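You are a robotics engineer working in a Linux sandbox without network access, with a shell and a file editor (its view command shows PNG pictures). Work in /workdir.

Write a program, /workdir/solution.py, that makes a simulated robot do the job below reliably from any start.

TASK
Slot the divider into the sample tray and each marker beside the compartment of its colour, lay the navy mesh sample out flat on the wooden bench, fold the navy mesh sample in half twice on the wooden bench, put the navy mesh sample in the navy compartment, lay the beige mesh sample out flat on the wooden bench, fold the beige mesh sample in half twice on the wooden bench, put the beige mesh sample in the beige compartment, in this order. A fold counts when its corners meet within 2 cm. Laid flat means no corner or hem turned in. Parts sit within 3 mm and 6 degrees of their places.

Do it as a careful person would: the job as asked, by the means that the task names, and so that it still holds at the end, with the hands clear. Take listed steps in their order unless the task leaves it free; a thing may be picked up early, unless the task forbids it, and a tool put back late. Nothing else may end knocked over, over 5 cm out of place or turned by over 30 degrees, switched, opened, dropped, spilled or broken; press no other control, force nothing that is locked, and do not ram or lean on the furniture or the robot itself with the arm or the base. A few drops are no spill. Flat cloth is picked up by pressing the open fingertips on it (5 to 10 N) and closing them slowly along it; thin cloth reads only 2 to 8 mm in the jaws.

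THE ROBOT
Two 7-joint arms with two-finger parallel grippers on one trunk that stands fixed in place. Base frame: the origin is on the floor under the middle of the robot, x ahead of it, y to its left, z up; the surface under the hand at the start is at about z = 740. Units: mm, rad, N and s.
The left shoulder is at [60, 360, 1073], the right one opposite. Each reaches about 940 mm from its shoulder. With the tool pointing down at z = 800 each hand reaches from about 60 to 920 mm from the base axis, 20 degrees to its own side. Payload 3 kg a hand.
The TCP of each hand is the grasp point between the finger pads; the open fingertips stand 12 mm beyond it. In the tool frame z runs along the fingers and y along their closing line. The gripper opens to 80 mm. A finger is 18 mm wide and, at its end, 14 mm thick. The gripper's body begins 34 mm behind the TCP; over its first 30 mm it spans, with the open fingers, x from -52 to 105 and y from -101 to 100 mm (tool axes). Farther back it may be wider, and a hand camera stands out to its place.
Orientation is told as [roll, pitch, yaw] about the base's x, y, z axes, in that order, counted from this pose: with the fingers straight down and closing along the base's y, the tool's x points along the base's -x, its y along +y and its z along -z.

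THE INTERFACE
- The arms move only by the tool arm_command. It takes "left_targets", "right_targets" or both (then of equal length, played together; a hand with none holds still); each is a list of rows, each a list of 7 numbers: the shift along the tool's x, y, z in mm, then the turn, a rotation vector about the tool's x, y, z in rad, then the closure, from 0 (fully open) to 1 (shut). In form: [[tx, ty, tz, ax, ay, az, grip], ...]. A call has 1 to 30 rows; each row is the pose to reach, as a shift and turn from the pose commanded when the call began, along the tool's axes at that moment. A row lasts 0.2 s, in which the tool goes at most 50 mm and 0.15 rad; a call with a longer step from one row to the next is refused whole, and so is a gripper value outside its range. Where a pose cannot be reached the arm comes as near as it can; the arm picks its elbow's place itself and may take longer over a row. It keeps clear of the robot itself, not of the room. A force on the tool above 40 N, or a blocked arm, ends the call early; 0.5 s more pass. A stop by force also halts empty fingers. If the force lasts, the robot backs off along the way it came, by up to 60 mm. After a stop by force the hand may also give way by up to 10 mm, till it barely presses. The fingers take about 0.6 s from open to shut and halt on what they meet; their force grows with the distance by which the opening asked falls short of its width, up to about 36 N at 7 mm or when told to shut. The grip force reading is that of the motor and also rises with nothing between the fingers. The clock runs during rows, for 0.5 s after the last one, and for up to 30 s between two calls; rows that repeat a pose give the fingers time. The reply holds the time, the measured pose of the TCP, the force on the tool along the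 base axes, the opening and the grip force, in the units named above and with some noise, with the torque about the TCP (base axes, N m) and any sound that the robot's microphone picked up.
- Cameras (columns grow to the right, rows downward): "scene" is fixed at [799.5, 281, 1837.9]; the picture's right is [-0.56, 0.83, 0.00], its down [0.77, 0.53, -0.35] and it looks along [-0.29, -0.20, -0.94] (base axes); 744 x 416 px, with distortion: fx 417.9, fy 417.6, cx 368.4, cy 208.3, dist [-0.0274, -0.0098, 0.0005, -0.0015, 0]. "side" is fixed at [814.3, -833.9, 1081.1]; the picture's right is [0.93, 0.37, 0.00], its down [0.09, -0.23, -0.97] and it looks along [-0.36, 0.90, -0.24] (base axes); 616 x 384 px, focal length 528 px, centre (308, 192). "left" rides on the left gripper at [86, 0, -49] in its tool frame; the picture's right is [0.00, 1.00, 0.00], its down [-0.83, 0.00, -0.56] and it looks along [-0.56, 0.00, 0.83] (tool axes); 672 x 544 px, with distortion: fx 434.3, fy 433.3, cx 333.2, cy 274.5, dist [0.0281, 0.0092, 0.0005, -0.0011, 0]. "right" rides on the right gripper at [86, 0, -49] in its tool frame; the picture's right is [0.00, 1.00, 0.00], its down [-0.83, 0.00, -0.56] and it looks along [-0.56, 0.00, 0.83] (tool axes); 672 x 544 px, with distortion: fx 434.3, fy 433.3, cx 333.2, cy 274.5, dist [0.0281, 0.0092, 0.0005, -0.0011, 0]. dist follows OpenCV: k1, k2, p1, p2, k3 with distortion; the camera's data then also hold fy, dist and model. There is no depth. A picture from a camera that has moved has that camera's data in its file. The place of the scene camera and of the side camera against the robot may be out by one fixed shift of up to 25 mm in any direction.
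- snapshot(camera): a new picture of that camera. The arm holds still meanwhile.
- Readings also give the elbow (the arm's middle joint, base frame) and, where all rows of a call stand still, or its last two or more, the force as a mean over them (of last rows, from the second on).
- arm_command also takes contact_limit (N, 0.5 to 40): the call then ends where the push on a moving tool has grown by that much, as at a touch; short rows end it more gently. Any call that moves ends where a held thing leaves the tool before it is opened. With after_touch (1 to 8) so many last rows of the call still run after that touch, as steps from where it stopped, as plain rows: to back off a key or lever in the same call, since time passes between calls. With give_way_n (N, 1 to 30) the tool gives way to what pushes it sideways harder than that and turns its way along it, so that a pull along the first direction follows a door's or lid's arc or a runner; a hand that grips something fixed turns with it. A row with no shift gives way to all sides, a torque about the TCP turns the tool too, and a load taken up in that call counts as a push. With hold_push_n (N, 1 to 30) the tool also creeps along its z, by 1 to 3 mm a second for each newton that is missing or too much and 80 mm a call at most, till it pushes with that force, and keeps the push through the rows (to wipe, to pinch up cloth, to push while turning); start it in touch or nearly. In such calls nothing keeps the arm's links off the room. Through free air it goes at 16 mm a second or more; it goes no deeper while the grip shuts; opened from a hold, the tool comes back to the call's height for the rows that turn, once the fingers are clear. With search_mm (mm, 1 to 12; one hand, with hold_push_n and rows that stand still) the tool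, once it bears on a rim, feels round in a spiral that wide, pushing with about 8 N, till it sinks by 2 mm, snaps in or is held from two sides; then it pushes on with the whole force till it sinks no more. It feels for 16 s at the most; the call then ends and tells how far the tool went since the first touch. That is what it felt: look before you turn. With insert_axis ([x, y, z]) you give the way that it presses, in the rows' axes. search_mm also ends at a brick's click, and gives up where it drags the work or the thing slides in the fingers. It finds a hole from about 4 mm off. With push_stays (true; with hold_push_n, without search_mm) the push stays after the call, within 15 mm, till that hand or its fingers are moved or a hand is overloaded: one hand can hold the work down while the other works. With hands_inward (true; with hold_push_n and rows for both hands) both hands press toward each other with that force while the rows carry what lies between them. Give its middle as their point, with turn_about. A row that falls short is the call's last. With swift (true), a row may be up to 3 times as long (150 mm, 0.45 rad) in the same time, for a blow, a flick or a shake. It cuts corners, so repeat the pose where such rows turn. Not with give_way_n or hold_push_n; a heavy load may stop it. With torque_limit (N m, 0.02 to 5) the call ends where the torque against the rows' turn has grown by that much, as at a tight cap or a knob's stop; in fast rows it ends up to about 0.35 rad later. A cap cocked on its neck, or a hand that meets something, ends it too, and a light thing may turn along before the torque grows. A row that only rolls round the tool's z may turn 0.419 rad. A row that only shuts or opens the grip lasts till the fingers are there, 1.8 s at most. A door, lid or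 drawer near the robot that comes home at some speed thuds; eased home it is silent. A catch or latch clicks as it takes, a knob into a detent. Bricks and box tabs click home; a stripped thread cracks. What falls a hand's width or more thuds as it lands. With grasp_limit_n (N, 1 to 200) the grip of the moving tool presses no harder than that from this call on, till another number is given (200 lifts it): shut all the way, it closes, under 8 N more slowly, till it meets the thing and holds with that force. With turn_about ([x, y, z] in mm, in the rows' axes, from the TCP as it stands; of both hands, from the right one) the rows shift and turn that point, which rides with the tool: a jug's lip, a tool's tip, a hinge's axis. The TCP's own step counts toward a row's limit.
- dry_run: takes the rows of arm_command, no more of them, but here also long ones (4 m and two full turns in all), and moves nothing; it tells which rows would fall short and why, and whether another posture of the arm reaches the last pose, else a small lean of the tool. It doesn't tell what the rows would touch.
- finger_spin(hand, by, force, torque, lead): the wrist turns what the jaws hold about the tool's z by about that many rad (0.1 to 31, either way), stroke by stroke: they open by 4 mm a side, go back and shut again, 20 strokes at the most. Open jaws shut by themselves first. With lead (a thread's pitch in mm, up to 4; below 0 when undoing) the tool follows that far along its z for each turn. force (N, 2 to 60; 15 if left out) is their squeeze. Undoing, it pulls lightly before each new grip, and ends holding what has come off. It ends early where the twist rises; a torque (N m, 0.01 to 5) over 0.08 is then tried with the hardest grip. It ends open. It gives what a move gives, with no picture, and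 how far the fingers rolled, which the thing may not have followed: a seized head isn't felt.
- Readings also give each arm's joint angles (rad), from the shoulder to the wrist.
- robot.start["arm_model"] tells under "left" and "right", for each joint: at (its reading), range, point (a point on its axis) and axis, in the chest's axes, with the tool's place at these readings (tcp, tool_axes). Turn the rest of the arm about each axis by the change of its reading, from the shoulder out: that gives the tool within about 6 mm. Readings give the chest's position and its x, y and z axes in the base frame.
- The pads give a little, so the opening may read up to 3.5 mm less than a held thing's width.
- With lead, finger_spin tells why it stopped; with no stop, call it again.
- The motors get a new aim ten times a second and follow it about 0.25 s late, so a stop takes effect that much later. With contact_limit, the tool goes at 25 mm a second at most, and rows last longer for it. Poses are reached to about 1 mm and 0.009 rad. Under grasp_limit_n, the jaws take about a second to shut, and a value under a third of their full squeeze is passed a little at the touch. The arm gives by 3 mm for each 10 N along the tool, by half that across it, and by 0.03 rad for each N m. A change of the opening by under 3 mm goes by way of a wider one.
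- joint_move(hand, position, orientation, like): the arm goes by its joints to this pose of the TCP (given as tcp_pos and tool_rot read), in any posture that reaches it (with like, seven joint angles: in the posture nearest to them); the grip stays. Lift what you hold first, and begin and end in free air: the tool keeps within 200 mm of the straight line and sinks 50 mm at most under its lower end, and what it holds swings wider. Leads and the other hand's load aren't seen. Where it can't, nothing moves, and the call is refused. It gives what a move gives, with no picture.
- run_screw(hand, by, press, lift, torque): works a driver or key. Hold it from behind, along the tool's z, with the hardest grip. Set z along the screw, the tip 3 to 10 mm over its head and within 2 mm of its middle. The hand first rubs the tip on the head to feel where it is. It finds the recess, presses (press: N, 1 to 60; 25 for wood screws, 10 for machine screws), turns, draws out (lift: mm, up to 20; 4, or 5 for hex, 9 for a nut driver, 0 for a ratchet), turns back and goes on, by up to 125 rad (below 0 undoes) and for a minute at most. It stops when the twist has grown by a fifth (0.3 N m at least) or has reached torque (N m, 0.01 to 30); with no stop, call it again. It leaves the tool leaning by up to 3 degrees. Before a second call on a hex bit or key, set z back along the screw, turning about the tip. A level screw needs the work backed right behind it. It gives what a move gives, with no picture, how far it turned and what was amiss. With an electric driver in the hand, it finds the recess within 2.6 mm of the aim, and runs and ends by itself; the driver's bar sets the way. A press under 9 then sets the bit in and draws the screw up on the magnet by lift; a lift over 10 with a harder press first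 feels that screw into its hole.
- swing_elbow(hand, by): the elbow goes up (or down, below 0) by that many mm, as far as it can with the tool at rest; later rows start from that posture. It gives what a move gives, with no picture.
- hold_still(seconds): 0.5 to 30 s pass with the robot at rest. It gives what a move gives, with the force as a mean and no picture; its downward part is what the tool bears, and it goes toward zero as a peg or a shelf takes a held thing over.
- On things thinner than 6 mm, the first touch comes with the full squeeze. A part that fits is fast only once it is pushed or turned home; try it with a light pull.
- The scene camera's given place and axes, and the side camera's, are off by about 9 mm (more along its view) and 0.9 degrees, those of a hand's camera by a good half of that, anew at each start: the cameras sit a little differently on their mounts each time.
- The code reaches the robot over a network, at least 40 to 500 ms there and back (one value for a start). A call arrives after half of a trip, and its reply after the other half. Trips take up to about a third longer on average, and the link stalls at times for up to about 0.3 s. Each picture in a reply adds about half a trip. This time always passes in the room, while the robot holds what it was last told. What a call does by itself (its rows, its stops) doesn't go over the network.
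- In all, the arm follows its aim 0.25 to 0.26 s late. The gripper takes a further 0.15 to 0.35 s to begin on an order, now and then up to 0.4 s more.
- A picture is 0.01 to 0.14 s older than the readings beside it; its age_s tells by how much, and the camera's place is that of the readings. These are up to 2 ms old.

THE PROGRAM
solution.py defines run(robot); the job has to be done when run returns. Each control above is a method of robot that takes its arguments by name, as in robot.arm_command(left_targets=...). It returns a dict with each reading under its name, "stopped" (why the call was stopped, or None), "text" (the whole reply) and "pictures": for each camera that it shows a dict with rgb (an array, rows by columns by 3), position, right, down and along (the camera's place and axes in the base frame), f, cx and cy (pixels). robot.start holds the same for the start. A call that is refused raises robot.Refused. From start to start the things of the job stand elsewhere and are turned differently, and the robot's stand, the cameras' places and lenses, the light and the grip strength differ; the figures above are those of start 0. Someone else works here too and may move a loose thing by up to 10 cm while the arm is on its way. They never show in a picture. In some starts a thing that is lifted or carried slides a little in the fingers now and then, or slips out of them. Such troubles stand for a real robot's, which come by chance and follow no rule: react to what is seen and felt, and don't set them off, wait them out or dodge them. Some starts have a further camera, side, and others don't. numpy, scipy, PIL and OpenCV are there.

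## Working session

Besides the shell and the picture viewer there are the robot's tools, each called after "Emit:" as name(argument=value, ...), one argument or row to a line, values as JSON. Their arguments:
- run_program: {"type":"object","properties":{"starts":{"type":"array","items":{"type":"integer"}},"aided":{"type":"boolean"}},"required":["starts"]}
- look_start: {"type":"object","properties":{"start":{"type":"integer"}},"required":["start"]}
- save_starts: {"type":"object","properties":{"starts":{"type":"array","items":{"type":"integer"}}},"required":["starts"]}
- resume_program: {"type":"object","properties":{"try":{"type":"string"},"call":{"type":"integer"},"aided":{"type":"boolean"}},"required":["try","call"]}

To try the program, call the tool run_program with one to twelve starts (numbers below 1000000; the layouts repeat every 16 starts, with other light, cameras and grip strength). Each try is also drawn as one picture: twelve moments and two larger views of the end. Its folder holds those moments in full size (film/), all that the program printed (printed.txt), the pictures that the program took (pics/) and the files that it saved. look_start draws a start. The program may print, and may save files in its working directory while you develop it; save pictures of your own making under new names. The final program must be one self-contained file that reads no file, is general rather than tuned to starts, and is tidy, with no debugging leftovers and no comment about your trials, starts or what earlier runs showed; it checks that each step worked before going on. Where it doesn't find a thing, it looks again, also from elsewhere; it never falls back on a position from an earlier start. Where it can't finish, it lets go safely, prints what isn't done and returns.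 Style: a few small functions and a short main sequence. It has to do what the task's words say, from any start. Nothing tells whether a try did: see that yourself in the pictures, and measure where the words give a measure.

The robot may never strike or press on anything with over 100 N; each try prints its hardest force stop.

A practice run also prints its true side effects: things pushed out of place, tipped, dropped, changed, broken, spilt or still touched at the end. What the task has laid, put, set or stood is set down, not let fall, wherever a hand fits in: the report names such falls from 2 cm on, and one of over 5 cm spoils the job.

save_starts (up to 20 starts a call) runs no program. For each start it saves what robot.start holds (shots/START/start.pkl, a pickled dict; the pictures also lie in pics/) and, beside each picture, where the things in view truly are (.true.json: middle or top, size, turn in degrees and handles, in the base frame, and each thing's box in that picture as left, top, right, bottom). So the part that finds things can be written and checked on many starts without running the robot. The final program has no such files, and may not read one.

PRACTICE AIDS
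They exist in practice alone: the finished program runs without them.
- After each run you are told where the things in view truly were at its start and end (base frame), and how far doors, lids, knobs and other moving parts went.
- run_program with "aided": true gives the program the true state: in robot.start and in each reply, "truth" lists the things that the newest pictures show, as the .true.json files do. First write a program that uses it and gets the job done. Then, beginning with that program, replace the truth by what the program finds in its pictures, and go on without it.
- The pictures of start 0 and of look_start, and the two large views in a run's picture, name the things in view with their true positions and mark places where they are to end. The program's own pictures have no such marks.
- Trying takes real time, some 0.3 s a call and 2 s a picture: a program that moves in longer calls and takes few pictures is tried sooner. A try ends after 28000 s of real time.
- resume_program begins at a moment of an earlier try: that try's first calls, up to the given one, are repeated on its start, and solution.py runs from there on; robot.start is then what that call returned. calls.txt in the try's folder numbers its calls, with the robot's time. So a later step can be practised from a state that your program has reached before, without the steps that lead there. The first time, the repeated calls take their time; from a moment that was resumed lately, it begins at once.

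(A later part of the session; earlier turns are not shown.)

View /workdir/v/a.png

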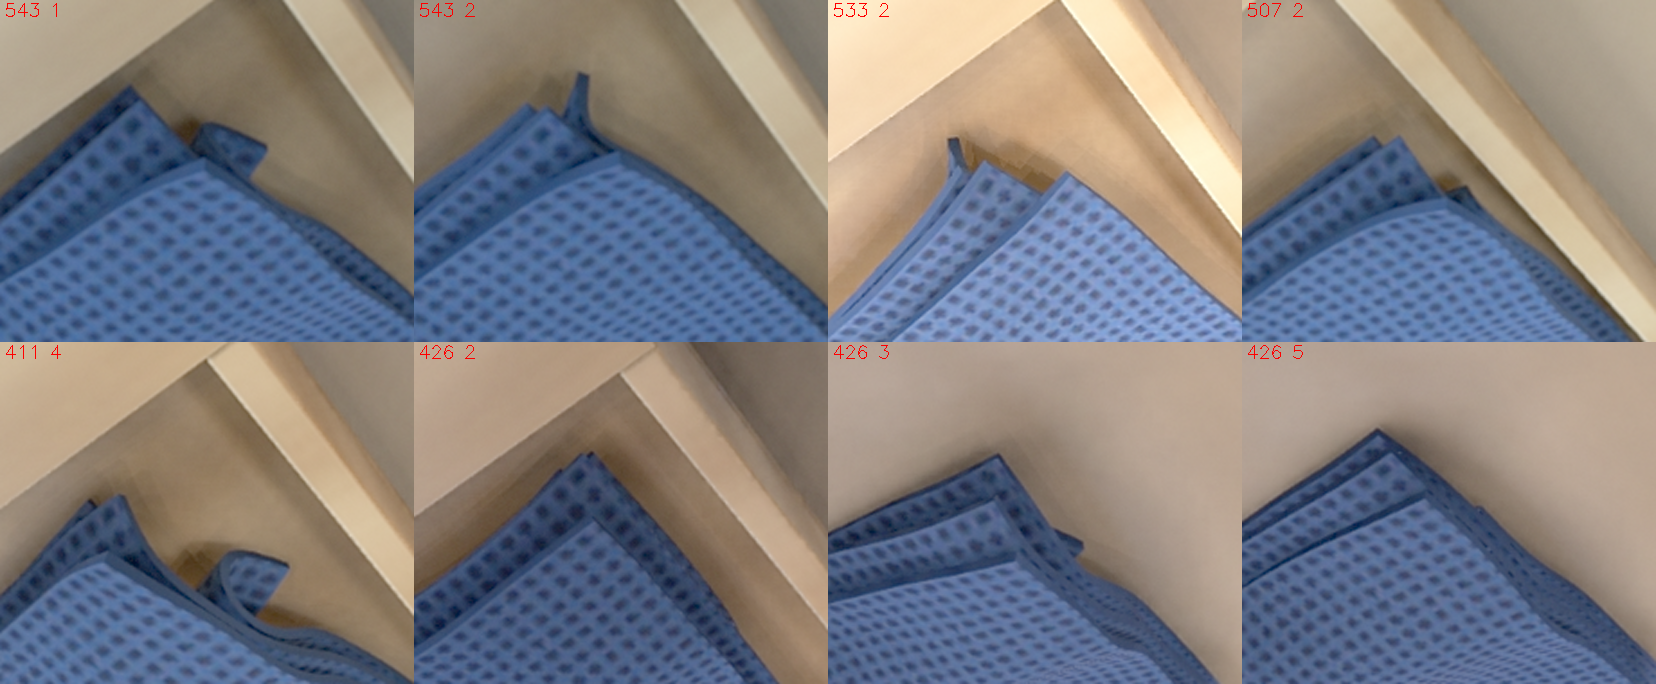

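```bash
cd /workdir; ls fin; wc -l fin/*; cat fin/70_fold.py
```

```text
00_head.py
10_arms.py
20_view.py
30_rigid.py
35_tray.py
36_parts.py
40_grasp.py
50_cell.py
60_cloth.py
70_fold.py
80_main.py
    85 fin/00_head.py
   164 fin/10_arms.py
   110 fin/20_view.py
   104 fin/30_rigid.py
    34 fin/35_tray.py
   139 fin/36_parts.py
    81 fin/40_grasp.py
   312 fin/50_cell.py
   272 fin/60_cloth.py
   607 fin/70_fold.py
    27 fin/80_main.py
  1935 total
# ---------------------------------------------------------------- pinching cloth

SHUT = 1.2          # the gap asked of jaws that hold cloth
INSET = 32          # a corner is pinched this far along its hem
MEET = 18           # corners nearer than this have met
FOLD_ASIDE = 75     # the folding is done this far to the left of where the sample lies flat
PATIENCE = 2600     # after so many seconds, nothing new is begun
# The least and the most that the jaws read when they hold any cloth, one layer, one or two, and all of two or four.
ANY, SINGLE, FEW, ALL_OF = (2.2, 30), (2.2, 7), (2.2, 11), {2: (7.7, 15), 4: (14, 30)}
# Pinches through two and four layers, in the order of trying: how far from the hem and from the open end, gap and force.
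END_PINCHES = {2: ((64, 12, 62, 9), (58, 14, 66, 10), (52, 12, 72, 10)),
               4: ((73, 13, 76, 14), (68, 16, 78, 16), (62, 12, 78, 18))}


class Pinch(NamedTuple):
    point: np.ndarray       # where the open fingers come down
    yaw: float
    gap: float
    slide: np.ndarray       # the hand moves by this while it shuts, so that the inner finger stays put
    edges: np.ndarray = None    # a point on each edge of the corner that it goes by


class OpenEnd(NamedTuple):
    point: np.ndarray       # the outermost place of a fold's open corner
    legs: np.ndarray
    inset: np.ndarray       # how far the top layer's corner is inside it, along each leg
    offset: np.ndarray      # how far that corner is inside the lowest layer's
    humped: bool

    def meets(self):
        return not self.humped and span(self.offset) < MEET


def corner_pinch(corner, leg, yaw):
    """A pinch that closes along one leg of a corner, with the hand turned near to a yaw."""
    hem, side = corner.legs[leg], corner.legs[1 - leg]
    return Pinch(corner.point + INSET * hem + 15 * side, wrap(bearing(hem) - np.pi / 2, np.pi, yaw), 50, 19 * hem,
                 corner.point + 25 * corner.legs)


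def top_pinch(stack):
    """A pinch at the right end of a twice folded sample, where it is open; by its top layers there it hangs as a strip."""
    middle, along, across, length, _ = stack.box()
    return Pinch(middle + along * (62 - length / 2) + across * 12 + UP * 17, bearing(across), 52, along * 20)


def all_pinches(sample, missed):
    """Pinches at the corners and at smooth places near the outline, each with its worth; none near a missed one."""
    folded, pinches = sample.is_folded(), [(300, top_pinch(sample))] * int(sample.is_stack())
    for corner in sample.corners:
        for leg in np.flatnonzero(corner.smooth & (corner.point[2] < BENCH + 8 or not folded)):
            heights = sample.value(sample.height, corner.point + lattice(np.arange(12, 70, 6), [17]) @ corner.legs[[leg, 1 - leg]])
            pinches.append((110 + corner.clear - 6 * min(np.ptp(heights), 15), corner_pinch(corner, leg, 0)))
    spots = grid(sample.middle, 280, 14)
    spots = spots[abs(sample.value(sample.depth, spots) - 41 - 16 * folded) < 19]
    for yaw in np.arange(-3, 3) * np.pi / 6:
        smooth = spots[sample.smooth(spots, np.tile(heading(yaw + np.pi / 2), (len(spots), 1)), 38)]
        pinches += [(np.clip(BENCH + 55 - spot[2], 0, 50), Pinch(spot, yaw, 56 - 10 * folded, np.zeros(3)))
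                    for spot in (sample.lifted(smooth) if len(smooth) else ())]
    return [(worth, pinch) for worth, pinch in pinches if sum(span(pinch.point, spot) < 35 for spot in missed) < 1 + (worth > 170)]


def thread_pairs(sample, missed, gap):
    """Pairs of pinches at the ends of long threads, the best first: low, and near a hem unless another lies under it."""
    pairs, wanted = [], 56 if sample.is_folded() else 15
    for worth, ends, inward in sample.threads(max(wanted, 40)):
        slide = np.clip(span(*ends) / 2 - 109, 0, gap / 2 - 6)
        if all(span(end, spot) > 25 for end in ends for spot in missed):
            worth -= 0.5 * abs(sample.value(sample.depth, ends.mean(0)) - wanted) + 3 * ends[:, 2].sum()
            pairs.append((worth, [Pinch(end, bearing(way) - np.pi / 2, gap, slide * way) for end, way in zip(ends, inward)]))
    return [pair for _, pair in sorted(pairs, key=lambda pair: -pair[0])]


def wide_pairs(sample, missed, whim, random):
    """Pairs of pinches far apart, the best first: at corners and in line with the weave; whim varies the choice."""
    choices = all_pinches(sample, missed)
    points = np.reshape([pinch.point for _, pinch in choices], (-1, 3))
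    worths = [worth for worth, _ in choices] + whim * np.sin(points @ heading(random.uniform(0, 7)) / 40 + random.uniform(0, 7))
    ways = (points - points[:, None]).T
    lengths, in_line = np.hypot(*ways[:2]), np.cos(4 * (bearing(ways) - sample.twist_at(points)))
    scores = np.triu(np.minimum(lengths, 340) + worths + worths[:, None] + 25 * (in_line + in_line.T)) * (lengths > 225)
    return [[choices[k][1] for k in divmod(index, len(choices))] for index in np.argsort(-scores, None)[:min(9000, np.count_nonzero(scores))]]


def bulk(yaw, direction):
    """How far a hand stands out from its TCP in a direction."""
    x, y, _ = direction @ tool(yaw)
    return max(101 * abs(y) + 52 * abs(x), 105 * x + 45 * abs(y))


class Folder:
    """Lays out, folds and stows the samples, on the bare part of the bench to the left of the tray."""

    def __init__(self, cell):
        self.cell, self.arms = cell, cell.arms
        self.random = np.random.default_rng(0)
        self.side = self.front = self.middle = self.lean = None
        self.last_seen = {}
        self.grips = {}
        self.failed = []        # the hands whose last pinch missed

    def survey(self):
        """Marks out the bare place, between the tray and the bench's front edge."""
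        centre, frame = self.cell.tray
        rim = centre + lattice([-205, 205], [-155, 155], [0]) @ frame.T
        self.side = rim[:, 1].max() + 218
        self.front = self.find_front(rim[:, 0].min())
        self.middle = vec(self.front + 207, self.side, BENCH)
        self.arms.parking["left"][:2] = self.front + 120, self.side + 465
        self.last_seen = {"navy": self.middle + [-30, 305, 0], "beige": self.middle + [260, 345, 0]}
        # An arm cannot fold tighter than 345 mm from its shoulder; nearer than that, the hands lean outward.
        aside = np.clip(self.arms.shoulder("left")[1] - abs(self.side) - 150, 0, 345)
        short = np.sqrt(345 ** 2 - aside ** 2) + self.arms.shoulder("left")[0] - self.front - 72
        self.lean = np.clip(short / 207, 0, 0.35)

    def check_clock(self):
        if self.arms.now["time"] > PATIENCE:
            raise Trouble("the samples are taking too long")

    def find_front(self, beyond):
        """The x of the bench's front edge: the first long line on the robot's side of a given x."""
        line, xs = Shape([(vec(0, -300, 0), vec(0, 300, 0), UP, UP)], 8), np.arange(beyond - 15, beyond - 300, -1.0)
        for back in (0, 100, -60):
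            view = self.arms.look("right", vec(beyond - back, self.side - 150, BENCH), 500, 0.05)
            if view:
                scores = line.score([view], *combine(lattice(xs, [self.side - 150], [BENCH]), yawed(np.arange(-3, 4) / 100)))
                scores = scores.reshape(len(xs), -1).max(1)
                if scores.max() > 0.55:
                    first = np.argmax(scores > 0.55)
                    return xs[first + scores[first:first + 6].argmax()]
        raise Trouble("the bench's edge was not found")

    def scan(self, colour, spot, distance, reach, yaw=0.0):
        """What pictures from above a spot show of a sample, or None."""
        hand = "left" if spot[1] > self.side - 60 else "right"
        self.arms.park(OTHER[hand])
        views = self.arms.scan(hand, spot, distance, 0.12, -SIDE[hand] * yaw)
        sample = views and Sample(views, colour, spot, reach, spot[2])
        return sample if sample and sample.area > 2000 else None

    def see(self, colour, distance=490, height=3):
        """The whole sample from above; looks where it was last, then all over the bench."""
        spots = sorted(lattice((self.front + 150, self.front + 420), self.side + np.arange(-700, 400, 330), [BENCH]),
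                       key=lambda spot: span(spot, self.last_seen[colour]))
        for spot in [self.last_seen[colour]] + spots:
            for far, yaw in ((distance, 0), (500, 0), (500, 1.3), (600, 0)):
                sample = self.scan(colour, at(spot, BENCH + height), far, 330, yaw)
                if (not sample or sample.area < 18000) and self.unsnag(colour):
                    return self.see(colour)
                if not sample:
                    break
                centred = far > 450 and span(spot, sample.middle) < 40
                spot = self.last_seen[colour] = sample.middle
                if sample.whole or centred:
                    return sample
        raise Trouble(f"the {colour} sample was not found")

    def grip(self, yaw):
        return tool(yaw, self.lean * np.cos(yaw))

    def can_pinch(self, pinches):
        """Whether the hands reach these pinches, with their fingers on the bench and clear of the tray's walls."""
        walls = self.cell.obstacles(None)
        del walls[4:6]

        def room(pinch):
            lowest = at(pinch.point, np.clip(pinch.point[2], BENCH + 8, BENCH + 17) + TIP)
            return clearance(lowest + hand_points(pinch.gap) @ tool(pinch.yaw).T, walls).min()

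        return all(pinch.point[0] - abs(np.sin(pinch.yaw)) * pinch.gap / 2 > self.front + 12 and room(pinch) > 4
                   and all(self.arms.reaches(hand, at(pinch.point, z), self.grip(pinch.yaw)) for z in (BENCH + TIP, BENCH + 180))
                   for hand, pinch in pinches.items())

    def keeps_arms_apart(self, pinches):
        return self.arms.apart({hand: (at(pinch.point, BENCH + TIP), self.grip(pinch.yaw)) for hand, pinch in pinches.items()}) > 222

    def holding(self):
        return [hand for hand in HANDS if self.arms.gap[hand] < SHUT + 0.1 and self.arms.width(hand) > ANY[0]]

    def still_there(self, hand, pinch, colour):
        """Whether a look from just above shows the cloth where it is to be pinched."""
        near = Sample([self.arms.photo(hand)], colour, pinch.point, 130, pinch.point[2])
        if pinch.edges is None or not near.area:
            return near.value(near.mask, grid(pinch.point, 20, 10)).mean() > 0.3
        return all(np.linalg.norm((near.outline - point)[:, :2], axis=1).min() < 14 for point in pinch.edges)

    def touch_down(self, pinches, colour, plumb):
        """Sets the open fingertips on the cloth, if a last look shows it still there; tells whether they are on it."""
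        arms, between = self.arms, np.mean([pinch.point for pinch in pinches.values()], 0)
        for hand in HANDS:
            if hand not in pinches or any(span(arms.pos(hand), pinches[other].point) < 300 for other in pinches if other != hand):
                arms.park(hand)
        axes = {hand: tool(pinch.yaw) if plumb else self.grip(pinch.yaw) for hand, pinch in pinches.items()}
        for hand, pinch in pinches.items():
            if not any(arms.travel(hand, at(pinch.point + aside, BENCH + height), axes[hand])
                       for aside, height in (((pinch.point - between) * 0.35 + [30, 0, 0], 220), (vec(30, 0, 0), 220), (0, 180))):
                return False

        def over(height):
            return {hand: at(pinch.point, BENCH + height) - axes[hand][:, 2] * TIP for hand, pinch in pinches.items()}

        arms.glide({hand: [(pos - [20 * plumb, 0, 0], axes[hand], 80)] for hand, pos in over(120).items()})
        if not all(self.still_there(hand, pinch, colour) for hand, pinch in pinches.items()):
            return False
        arms.glide({hand: [(pos, axes[hand], pinches[hand].gap)] for hand, pos in over(33).items()}, step=20)
        arms.glide({hand: [(pos, axes[hand])] for hand, pos in over(5 + 9 * self.lean).items()}, step=5, contact_limit=4)
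        if any(arms.pos(hand)[2] > BENCH + TIP + 26 + 6 * plumb for hand in pinches):
            self.release(pinches)
            return False
        return True

    def pinch(self, pinches, colour, force=6, reading=ANY):
        """Presses the open fingertips on the cloth and closes them along it.

        Tells whether every hand holds it, and by no more layers than the reading allows.
        """
        arms, self.failed = self.arms, list(pinches)
        if self.touch_down(pinches, colour, reading in ALL_OF.values()):
            arms.glide({hand: [(None,)] for hand in pinches}, rows=4, hold_push_n=force)
            arms.glide({hand: [(arms.pos(hand) + pinch.slide, None, SHUT)] for hand, pinch in pinches.items()}, rows=14, hold_push_n=force)
            too_thick = np.mean([arms.width(hand) for hand in pinches]) > reading[1]
            self.failed = [hand for hand in pinches if too_thick or arms.width(hand) <= reading[0]]
            if self.failed:
                self.unpinch(pinches)
        return not self.failed

    def release(self, hands, gap=50):
        """Opens the fingers and lifts the hands off."""
        arms = self.arms
        arms.glide({hand: [(None, None, gap)] for hand in hands})
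        arms.glide({hand: [(arms.pos(hand) + UP * 30,), (arms.pos(hand) + UP * 170, None, 80)] for hand in hands}, step=25)

    def let_spring(self, outward, floor):
        """Opens the fingers so that the pleats spring out; one that stays standing is taken up and let go again."""
        arms = self.arms
        starts = {hand: arms.pos(hand) + 20 * way for hand, way in outward.items()}
        for _ in range(4):
            arms.glide({hand: [(None, None, 76)] for hand in starts})
            arms.glide({hand: [(pos,), (at(pos, floor + TIP + 15),), (None, None, SHUT)] for hand, pos in starts.items()}, step=25, rows=3)
            standing = self.holding()
            arms.glide({hand: [(at(pos - 4 * outward[hand], floor + TIP + 42),)] for hand, pos in starts.items()}, step=12)
            if not standing:
                break
        self.release(starts, 76)

    def unpinch(self, pinches):
        """The pinch in reverse: presses the fingertips on the cloth and opens them along it, which draws the pleat out."""
        arms, gap = self.arms, max(pinch.gap for pinch in pinches.values())
        arms.glide({hand: [(None,)] for hand in pinches}, rows=4, hold_push_n=3)
        arms.glide({hand: [(arms.pos(hand) - pinch.slide, None, gap)] for hand, pinch in pinches.items()}, rows=12, hold_push_n=3)
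        self.release(pinches, gap)

    def unsnag(self, colour):
        """If the sample has caught on an open finger: draws it out on the bench, holds it down with the other hand and pulls free."""
< truncated lines 279-380 >
...          if failing:
                    far[failing[0]].append(pair[failing[0]].point)
                elif self.keeps_arms_apart(pair):
                    return pair
                else:
                    close.append(way)
        return None

    def drag(self, sample, colour, missed, shake_out):
        """Draws the sample by one hand onto the bare place: along the bench, or after lifting it till it hangs.

        Returns the place of the pinch if that missed.
        """
        arms, way = self.arms, self.middle - sample.middle
        low = way[1] < 205 and (span(way) > 150 or not shake_out) and not sample.is_stack()
        way = unit(way) if span(way) > 150 else heading(self.random.choice([-1, 1]) * np.pi / 2)
        force, reading = (6, ANY) if len(missed) > 1 else (3.5 if sample.is_folded() else 6, ANY if low else SINGLE)
        if sample.is_stack():
            way, force, reading = vec(0, -1, 0), (5, 4, 7)[len(missed) % 3], FEW
        goal = at(self.middle + [0, 25, 0] + way * [100, 170, 0], BENCH + 28)
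        for _, pinch in sorted(all_pinches(sample, missed), key=lambda choice: -choice[1].point @ way * low - choice[0])[:60]:
            for hand in sorted(HANDS, key=lambda hand: span(arms.shoulder(hand), pinch.point)):
                if self.can_pinch({hand: pinch}) and arms.reaches(hand, goal, self.grip(pinch.yaw)):
                    if not self.pinch({hand: pinch}, colour, force, reading):
                        return [pinch.point]
                    start = arms.pos(hand)
                    middle = [start + UP * 20, vec(goal[0], start[1], BENCH + 55)] if low else \
                        [start + UP * 400, at(self.middle - way * [60, 190, 0], BENCH + 440)]
                    if arms.glide({hand: [(pos,) for pos in (*middle, goal)]}, step=30) and arms.pos(hand)[2] < BENCH + 45:
                        self.release([hand])
                    self.set_down()
                    self.last_seen[colour] = self.middle
                    return []
        if not missed:
            raise Trouble(f"the {colour} sample is out of reach")
        return []

    def slide(self, sample, hem):
        """Presses the open fingertips on the sample and slides it to the middle of the bare place, with a hem turned square."""
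        arms, (a, b) = self.arms, (corner.point for corner in hem)
        turn = wrap(np.pi / 2 - bearing(b - a), np.pi)
        start, axes = sample.middle, [tool(-turn / 2), tool(turn / 2)]
        goal = self.middle + [0, 35 - (yawed(turn) @ ((a + b) / 2 - start))[1], 0]
        for hand in sorted(HANDS, key=lambda hand: abs(span(arms.shoulder(hand), goal) - 520)):
            arms.park(OTHER[hand])
            if arms.reaches(hand, goal + UP * TIP, axes[1]) and arms.travel(hand, at(start, BENCH + 55), axes[0]):
                arms.touch(hand, at(start, BENCH + TIP + 4))
                arms.move(hand, rows=4, hold_push_n=5)
                arms.move(hand, at(goal, arms.pos(hand)[2]), axes[1], step=10, rows=20, hold_push_n=5)
                self.release([hand], 80)
                return

    def lay_by_hem(self, width, way):
        """Draws the hanging sample down onto the bare place, outward (1) or toward the robot (-1)."""
        if self.sweep([(way * x, z) for x, z in ((-187, 292), (-130, 272), (-75, 245), (20, 152), (105, 75))], width, step=24):
            self.land(self.middle + [135 * way, 0, 0], vec(0, 1, 0), vec(way, 0, 0), width, BENCH)

    def spreading_pinches(self, sample, missed, spreads):
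        """Two pinches by which a sample that shows no long hem can be spread, with their force and reading; or None."""
        if spreads >= 4 or sample.middle[1] < self.side - 205:
            return None
        gap, force = (42, 2.5) if sample.is_folded() else (52, 4.5) if missed and len(self.failed) == 1 else (46, 3.2)
        pinches = self.first_workable(thread_pairs(sample, missed, gap))
        if pinches:
            return pinches, force, SINGLE
        if span(sample.middle, self.middle) < (340 if sample.is_heaped() else 150) and not sample.is_folded():
            pinches = self.first_workable(wide_pairs(sample, missed, 25 * spreads, self.random))
        return pinches and (pinches, 6, ANY)

    def spread(self, pinches, way):
        """Hangs the pinched sample up and draws it out on the bare place: by a long hem in the given way, else outward."""
        taut = LONG - 2 * INSET - 36
        width = self.hang(pinches, (-185 * way, 350), taut) if way else self.hang(pinches, (-140, 390), 470, 27)
        if way and width > taut - 22:
            self.lay_by_hem(width, way)
        elif width and self.sweep([(-170, 380), (-175, 320), (-110, 240), (15, 110), (120, 32)], width - 4, 27):
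            self.release(HANDS)
        self.set_down()

    def lay_flat(self, colour):
        """Spreads the sample out; returns the pinches for the hem by which it can be folded.

        By both corners of a long hem it falls flat. By the ends of a long thread it trails such a hem.
        By any two places far apart, or by one corner, it mostly shows such a thread.
        """
        way, missed, spreads, slid = 1, [], 0, False
        while True:
            self.check_clock()
            sample = self.see(colour)
            near, _ = self.hem_pinches(sample, [-1], missed)
            if near and sample.is_flat() and span(sample.middle, self.middle) < 120:
                print(f"The {colour} sample lies flat.")
                return near
            hem, way = (None, 0) if sample.is_folded() else self.hem_pinches(sample, [-way, way] if way else [-1, 1], missed)
            slid = not (slid or hem or sample.is_folded()) and span(sample.middle, self.middle) < 150 and bool(sample.long_hems())
            if slid:
                self.slide(sample, sample.long_hems()[0])
                continue
            pinches, force, reading = (hem, 6, SINGLE) if hem else self.spreading_pinches(sample, missed, spreads) or [None] * 3
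            if not pinches:
                miss = self.drag(sample, colour, missed, spreads > 0 or sample.is_heaped())
                missed, spreads = (missed + miss, spreads) if miss else ([], 0)
            elif self.pinch(pinches, colour, force, reading if len(missed) < 5 else ANY):
                self.spread(pinches, way)
                self.last_seen[colour], missed, spreads = self.middle, [], spreads + (not hem)
            else:
                missed += [pinches[hand].point for hand in self.failed]

    # ------------------------------------------------------------ folding

    def corner_below(self, hand, colour):
        """The corner of the lower half that lies before a hand, or None."""
        spot = at(self.arms.pos(hand) + [-50, 52 * SIDE[hand], 0], BENCH + 3)
        near = Sample([self.arms.photo(hand)], colour, spot, 130)
        corners = [corner for corner in near.corners if span(corner.point, spot) < 55 and corner.legs.sum(0) @ [1, -SIDE[hand], 0] > 1.9]
        return min(corners, key=lambda corner: corner.point[0]).point if corners else None

    def inspect(self, colour, lower, legs, layers, floor=BENCH):
        """Looks at a fold's open corner; None if there is none.

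        Where the top layer hides the lowest on the bench, it goes by where that was seen before.
        """
        near = self.scan(colour, at(lower + legs.sum(0) * 20, floor + 3.6 * layers), 230, 110)
        if not near or not grown(near.mask, -25).any():
            return None
        legs = near.squared(lower, legs) if layers > 2 else legs
        level = min(np.percentile(near.height[grown(near.mask, -25)], 20), floor + 3.3 * layers + 1.5)
        top, outer = near.top_corner(lower, legs), near.outer_corner(lower, legs)
        if outer is None:
            return None
        outer = near.lifted(outer, 5 * legs.sum(0))
        top = outer + 45 * legs.sum(0) if top is None else top
        inset, expected = (top - outer) @ legs.T, (top - lower) @ legs.T
        offset = np.where((inset > 3) | (floor > BENCH), inset, np.minimum(inset, expected))
        hump = near.value(near.height, outer + lattice(*[np.arange(10, 96 - 10 * layers, 4)] * 2) @ legs).max() - level
        print(f"The {colour} sample in {layers} layers: corners {span(offset):.0f} mm apart, hump {hump:.0f} mm.")
        return OpenEnd(outer, legs, inset, offset, hump > 15 or top[2] > level + 7.5)

    def lower_corners(self, colour, width):
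        """Brings the hem back over the lower half till both hands see its corners; returns them, or None."""
        corners = dict.fromkeys(HANDS)
        for place in ((-12, 80), (-34, 70)):
            if self.sweep([place], width, FOLD_ASIDE, step=20):
                corners = {hand: self.corner_below(hand, colour) if corner is None else corner for hand, corner in corners.items()}
                if all(corner is not None for corner in corners.values()):
                    return list(corners.values()) if abs(span(*corners.values()) - LONG) < 15 else None
        return None

    def fold_first(self, colour, hem):
        """Hangs the flat sample by its near hem, lays the lower half out and brings the hem back over it.

        Returns the strip's open corners, the left one first, or None if they do not meet.
        """
        if not self.pinch(hem, colour):
            return None
        width = self.hang(hem, (-160, 310), 0, FOLD_ASIDE)
        self.last_seen[colour] = self.middle + [20, FOLD_ASIDE, 0]
        if width and self.sweep([(-158, 305), (-105, 278), (-45, 242), (75, 155), (58, 128)], width, FOLD_ASIDE, step=28):
            below = self.lower_corners(colour, width)
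            if below:
                along = unit(below[0] - below[1])
                across = np.cross(along, UP)
                self.land(np.mean(below, 0) + across * 9.5 - along * 4, along, -across, width, BENCH + 3)
                ends = [self.inspect(colour, corner, np.array([across, -SIDE[hand] * along]), 2) for hand, corner in zip(HANDS, below)]
                return [end.point for end in ends] if all(end and end.meets() for end in ends) else None
            if self.sweep([(60, 200), (185, 350)], width, step=25) and self.sweep([(185, 345)], width, rows=6):
                self.lay_by_hem(width, -1)
                self.last_seen[colour] = self.middle
        self.set_down()
        return None

    def pinch_end(self, hand, colour, corner, legs, layers):
        """Pinches all layers at the open end of a folded sample; returns the TCP's place along the corner's legs, or None."""
        for across, edge, gap, force in END_PINCHES[layers]:
            slide = gap / 2 - 2.2 * layers
            pinch = Pinch(at(corner + [across, edge + gap / 2] @ legs, BENCH + 3.6 * layers), wrap(bearing(legs[0]), np.pi), gap,
                          legs[1] * slide, corner + 25 * legs)
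            if self.pinch({hand: pinch}, colour, force, ALL_OF[layers]):
                return vec(across, edge + gap / 2 + slide)
            end = self.inspect(colour, corner, legs, layers)
            if not end or span(end.inset) > MEET + 2 or span(end.point, corner) > 25:
                break
            corner = end.point
        return None

    def fold_second(self, colour, left, right):
        """Lays the strip's left half over its right half; returns the open corner and its legs, or None if the corners do not meet."""
        arms, along = self.arms, unit(left - right)
        legs = np.array([np.cross(along, UP), along])
        held = self.pinch_end("left", colour, left, legs * [[1], [-1]], 2)
        if held is None:
            return None
        start, axes = arms.pos("left"), arms.axes("left")
        end = at(right + (held + [0, 12]) @ legs, start[2])
        self.last_seen[colour] = right + [75, 95] @ legs
        way = ((.04, 22), (.25, 76), (.5, 135), (.62, 122), (.76, 85), (.88, 48), (.96, 34), (1, 28))
        way = [(start + (end - start) * share + UP * rise, axes) for share, rise in way]
        if not arms.glide({"left": way}, step=21) or arms.width("left") < 7:
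            if self.holding() and arms.glide({"left": way[-2::-1]}, step=25):
                self.release(["left"], 78)
            self.set_down()
            return None
        self.let_spring({"left": -along}, BENCH + 8)
        end = self.inspect(colour, right, legs, 4)
        return end if end and end.meets() else None

    def stow(self, colour, stack):
        """Takes the folded sample by its open end and lays it into its compartment; tells whether it lies there, still folded."""
        self.cell.check_tray()
        arms, (centre, frame) = self.arms, self.cell.tray
        legs = frame.T[:2] * np.sign(frame[0, 0])
        goal = centre + frame @ COMPARTMENT[colour] - [78, 99] @ legs
        held = self.pinch_end("right", colour, stack.point, stack.legs, 4)
        if held is None:
            return False
        start, axes = arms.pos("right"), tool(bearing(legs[0]))
        end = at(goal + held @ legs, start[2] + 6)
        way = [(start + stack.legs[1] * along + UP * rise,) for along, rise in ((10, 40), (50, 140), (60, 210))]
        way += [(end + legs[1] * along + UP * rise, axes) for along, rise in ((88, 210), (88, 112), (48, 72), (17, 46), (9, 40))]
        self.last_seen[colour] = goal + [75, 95] @ legs
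        if not arms.glide({"right": way[:5]}, step=28) or not self.holding():
            self.set_down()
            return False
        arms.glide({"right": way[5:]}, step=14)
        self.let_spring({"right": -1.9 * legs[1]}, BENCH + 15)
        sample = self.in_compartment(colour)
        stack = sample and self.inspect(colour, goal, legs, 4, BENCH + 6)
        return stack and stack.meets() and abs(sample.sides(stack.point, stack.legs)[1] - LONG / 2 - 2) < 9

    def in_compartment(self, colour, slack=3):
        """The sample as seen from above, if it lies within its compartment's walls, else None."""
        sample, (centre, frame) = self.see(colour, 330, 19), self.cell.tray
        reach = abs((sample.lifted(sample.outline[::10]) - centre) @ frame - COMPARTMENT[colour])[:, :2].max(0)
        return sample if (reach - [97, 117] < slack).all() else None

    def finish(self, colour):
        """Lays a sample flat, folds it twice and stows it; begins anew where a step comes out badly."""
        while True:
            strip = self.fold_first(colour, self.lay_flat(colour))
            stack = strip and self.fold_second(colour, *strip)
            if stack and self.stow(colour, stack):
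                return
            print(f"The {colour} sample came out badly and is laid out again.")

    def check_samples(self):
        """Makes sure that each sample still lies in its compartment."""
        self.cell.check_tray()
        for colour in COMPARTMENT:
            if not self.in_compartment(colour, 12):
                self.finish(colour)
```

```bash
cd /workdir; cat exp/i1.py; cat fin/80* fin/9* 2>/dev/null
```

```text
def carry(f, colour, stack, length, floor, goal, home, name):
    arms = f.arms; far = name != 'E'; flip = [[1], [-1 if far else 1]]
    corner, legs = stack.point + stack.legs[1] * length * far, stack.legs * flip
    goal, home = goal + home[1] * (length + 22) * far - home[1] * 8 * (not far), home * flip
    for across, edge, gap, force in END_PINCHES[4]:
        edge += {'S': 10, 'T': 3, 'E': 0}[name]; slide = gap / 2 - 8.8
        pinch = Pinch(at(corner + [across, edge + gap / 2] @ legs, floor + 14), wrap(bearing(legs[0]), np.pi), gap, legs[1] * slide)
        ok = f.pinch({'right': pinch}, colour, force, ALL_OF[4]); log('PINCH', name, ok, READ[0])
        if ok: break
    else: return False
    held = vec(across, edge + gap / 2 + slide)
    start, axes = arms.pos("right"), tool(bearing(home[0])); end = at(goal + held @ home, start[2] + BENCH + 6 - floor); d = held[1] - 80
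    way = [(start + legs[1] * along + UP * rise,) for along, rise in ((10, 40), (50, 140), (60, 180))]
    way += [(end + home[1] * along + UP * rise, axes) for along, rise in ((88 - d, 180), (88 - d, 112 - d), (48 - d / 2, 72 - d / 2), (17, 46), (9, 40) if name != 'T' else (8, 28))]
    if not arms.glide({"right": way[:5]}, step=28) or not f.holding():
        f.set_down(); return False
    arms.glide({"right": way[5:]}, step=14)
    pos = arms.pos('right')
    arms.glide({'right': [(pos - home[1] * out + UP * rise * (not far), None, 80) for out, rise in ((2, 0), (18, 0), (38, 6), (56, 14))]})
    arms.move('right', arms.pos('right') + UP * 120)
    return True
def smooth_out(f, end, name, by):
    arms = f.arms; far = name != 'E'
    spot = at(end.point + [72, 42 if far else 115] @ end.legs, BENCH + 6 + TIP + 12)
    if arms.travel('right', spot + UP * 35, tool()):
        arms.move('right', spot + UP * 16, gap=10); arms.touch('right', spot); arms.move('right', rows=3, hold_push_n=4)
        arms.glide({'right': [(arms.pos('right') + end.legs[1] * by * (-1 if far else 1),)]}, step=5, hold_push_n=4)
        arms.glide({'right': [(arms.pos('right') + UP * 30,), (arms.pos('right') + UP * 150, None, 80)]})
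def measure(f, colour, tag, ctr, h):
    whole = f.see(colour, 330, 19); m, along, across, L, W = whole.box()
    rel = (whole.lifted(whole.outline[::5]) - ctr) @ h.T
    end = f.inspect(colour, m - along * L / 2 - across * W / 2, np.array([across, along]), 4, BENCH + 6)
    prof = whole.value(whole.height, m - across * 30 + np.outer(np.arange(-85, 90, 15), along)) - BENCH - 6
    log('SHUTTLE', tag, NOB[0] + 1, end and end.inset.round(), 'HUMP' * bool(end and end.humped), 'len', end and whole.sides(end.point, end.legs).round(), 'y', vec(rel[:, 1].min(), rel[:, 1].max()).round(),
        'x', vec(rel[:, 0].min(), rel[:, 0].max()).round(), round(np.degrees(bearing(across))), prof.round().astype(int))
    keep('top%02d' % (NOB[0] + 1), whole.views[0]); np.save('h%02d' % (NOB[0] + 1), whole.value(whole.height, ctr + lattice(np.arange(-100, 100), np.arange(-120, 120), [0]).reshape(200, 240, 3)))
    oblique(f, colour, end.point if end else ctr)
    return end, rel, prof, L
READ = [0]
def shuttle(f, colour, end, names):
    floor = BENCH; f.cell.check_tray(); centre, frame = f.cell.tray; home = frame.T[:2] * np.sign(frame[0, 0]); L = 191
    ctr = centre + frame @ COMPARTMENT[colour]; goal = ctr - [78, 99] @ home; f.last_seen[colour] = ctr
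    while True:
        n = 'S' if end.humped else next(names)
        if not carry(f, colour, end, L, floor, goal, home, n):
            log('SHUTTLE', n, 'nopinch'); return
        end, rel, prof, L = measure(f, colour, n + 'r' * bool(end.humped), ctr, home); floor = BENCH + 6
        if end and (L < 186 or end.humped or prof[:8].max() > 24):
            by = min(32, rel[:, 1].min() + 109 if n != 'E' else 113 - rel[:, 1].max())
            if by > 8:
                smooth_out(f, end, n, by); end, rel, prof, L = measure(f, colour, ' drag%d' % by, ctr, home)
        if not end or span(end.inset) > 42: return
@guarded
def run(robot):
    import builtins; global LIMIT, print; LIMIT = 2000; print = lambda *a, **k: builtins.print(*a, **k) if k else log(*a)
    k = startno(); colour = 'navy'; j = STARTS.index(k)
    cell = Cell(robot); cell.survey()
    if k % 16 not in (5, 12, 15):
        for name in NAME: cell.slot(name)
    log('RIGID', time.time() - robot.t0); f = Folder(cell); f.survey()
    un = f.unpinch; pi = f.pinch
    def unpinch(p): READ[0] = min(f.arms.width(h) for h in p); un(p)
    def pinch(p, *a):
        ok = pi(p, *a)
        if ok: READ[0] = min(f.arms.width(h) for h in p)
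        return ok
    f.unpinch, f.pinch = unpinch, pinch
    names = iter(('SSSEEESSSEEE', 'TTTEEETTTEEE', 'EEEESSTTEEEE')[j % 3] * 3)
    while True:
        strip = f.fold_first(colour, f.lay_flat(colour)); log('STRIP', bool(strip))
        stack = strip and f.fold_second(colour, *strip); log('SHUTTLE STACK', stack and stack.inset.round(), round(time.time() - robot.t0))
        if stack: shuttle(f, colour, stack, names)
STARTS = [501, 517, 533, 508, 524, 540, 511, 527, 543, 502, 503, 507]
# ---------------------------------------------------------------- the job

def clear_hands(arms):
    """Sets down whatever a hand still holds, and takes both hands out of the way."""
    for hand in HANDS:
        if arms.gap[hand] < 2 < arms.width(hand):
            arms.touch(hand, at(arms.pos(hand), BENCH + TIP + 8))
        arms.move(hand, gap=min(80, arms.width(hand) + 30))
        arms.park(hand)


def run(robot):
    cell = Cell(robot)
    folder = Folder(cell)
    steps = [("find the tray", cell.survey),
             *[(f"slot the {NAME[name]}", partial(cell.slot, name)) for name in NAME],
             ("find a bare place on the bench", folder.survey),
             *[(f"lay out, fold and stow the {colour} sample", partial(folder.finish, colour)) for colour in COMPARTMENT],
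             ("check that the samples are still in their compartments", folder.check_samples),
             ("check that the parts are still in their slots", cell.check_parts)]
    try:
        while steps:
            steps[0][1]()
            print(f"Done: {steps.pop(0)[0]}.")
    except Exception as why:
        print(f"Stopped by {why!r}. Not done: {'; '.join(name for name, _ in steps)}.")
    clear_hands(cell.arms)
```

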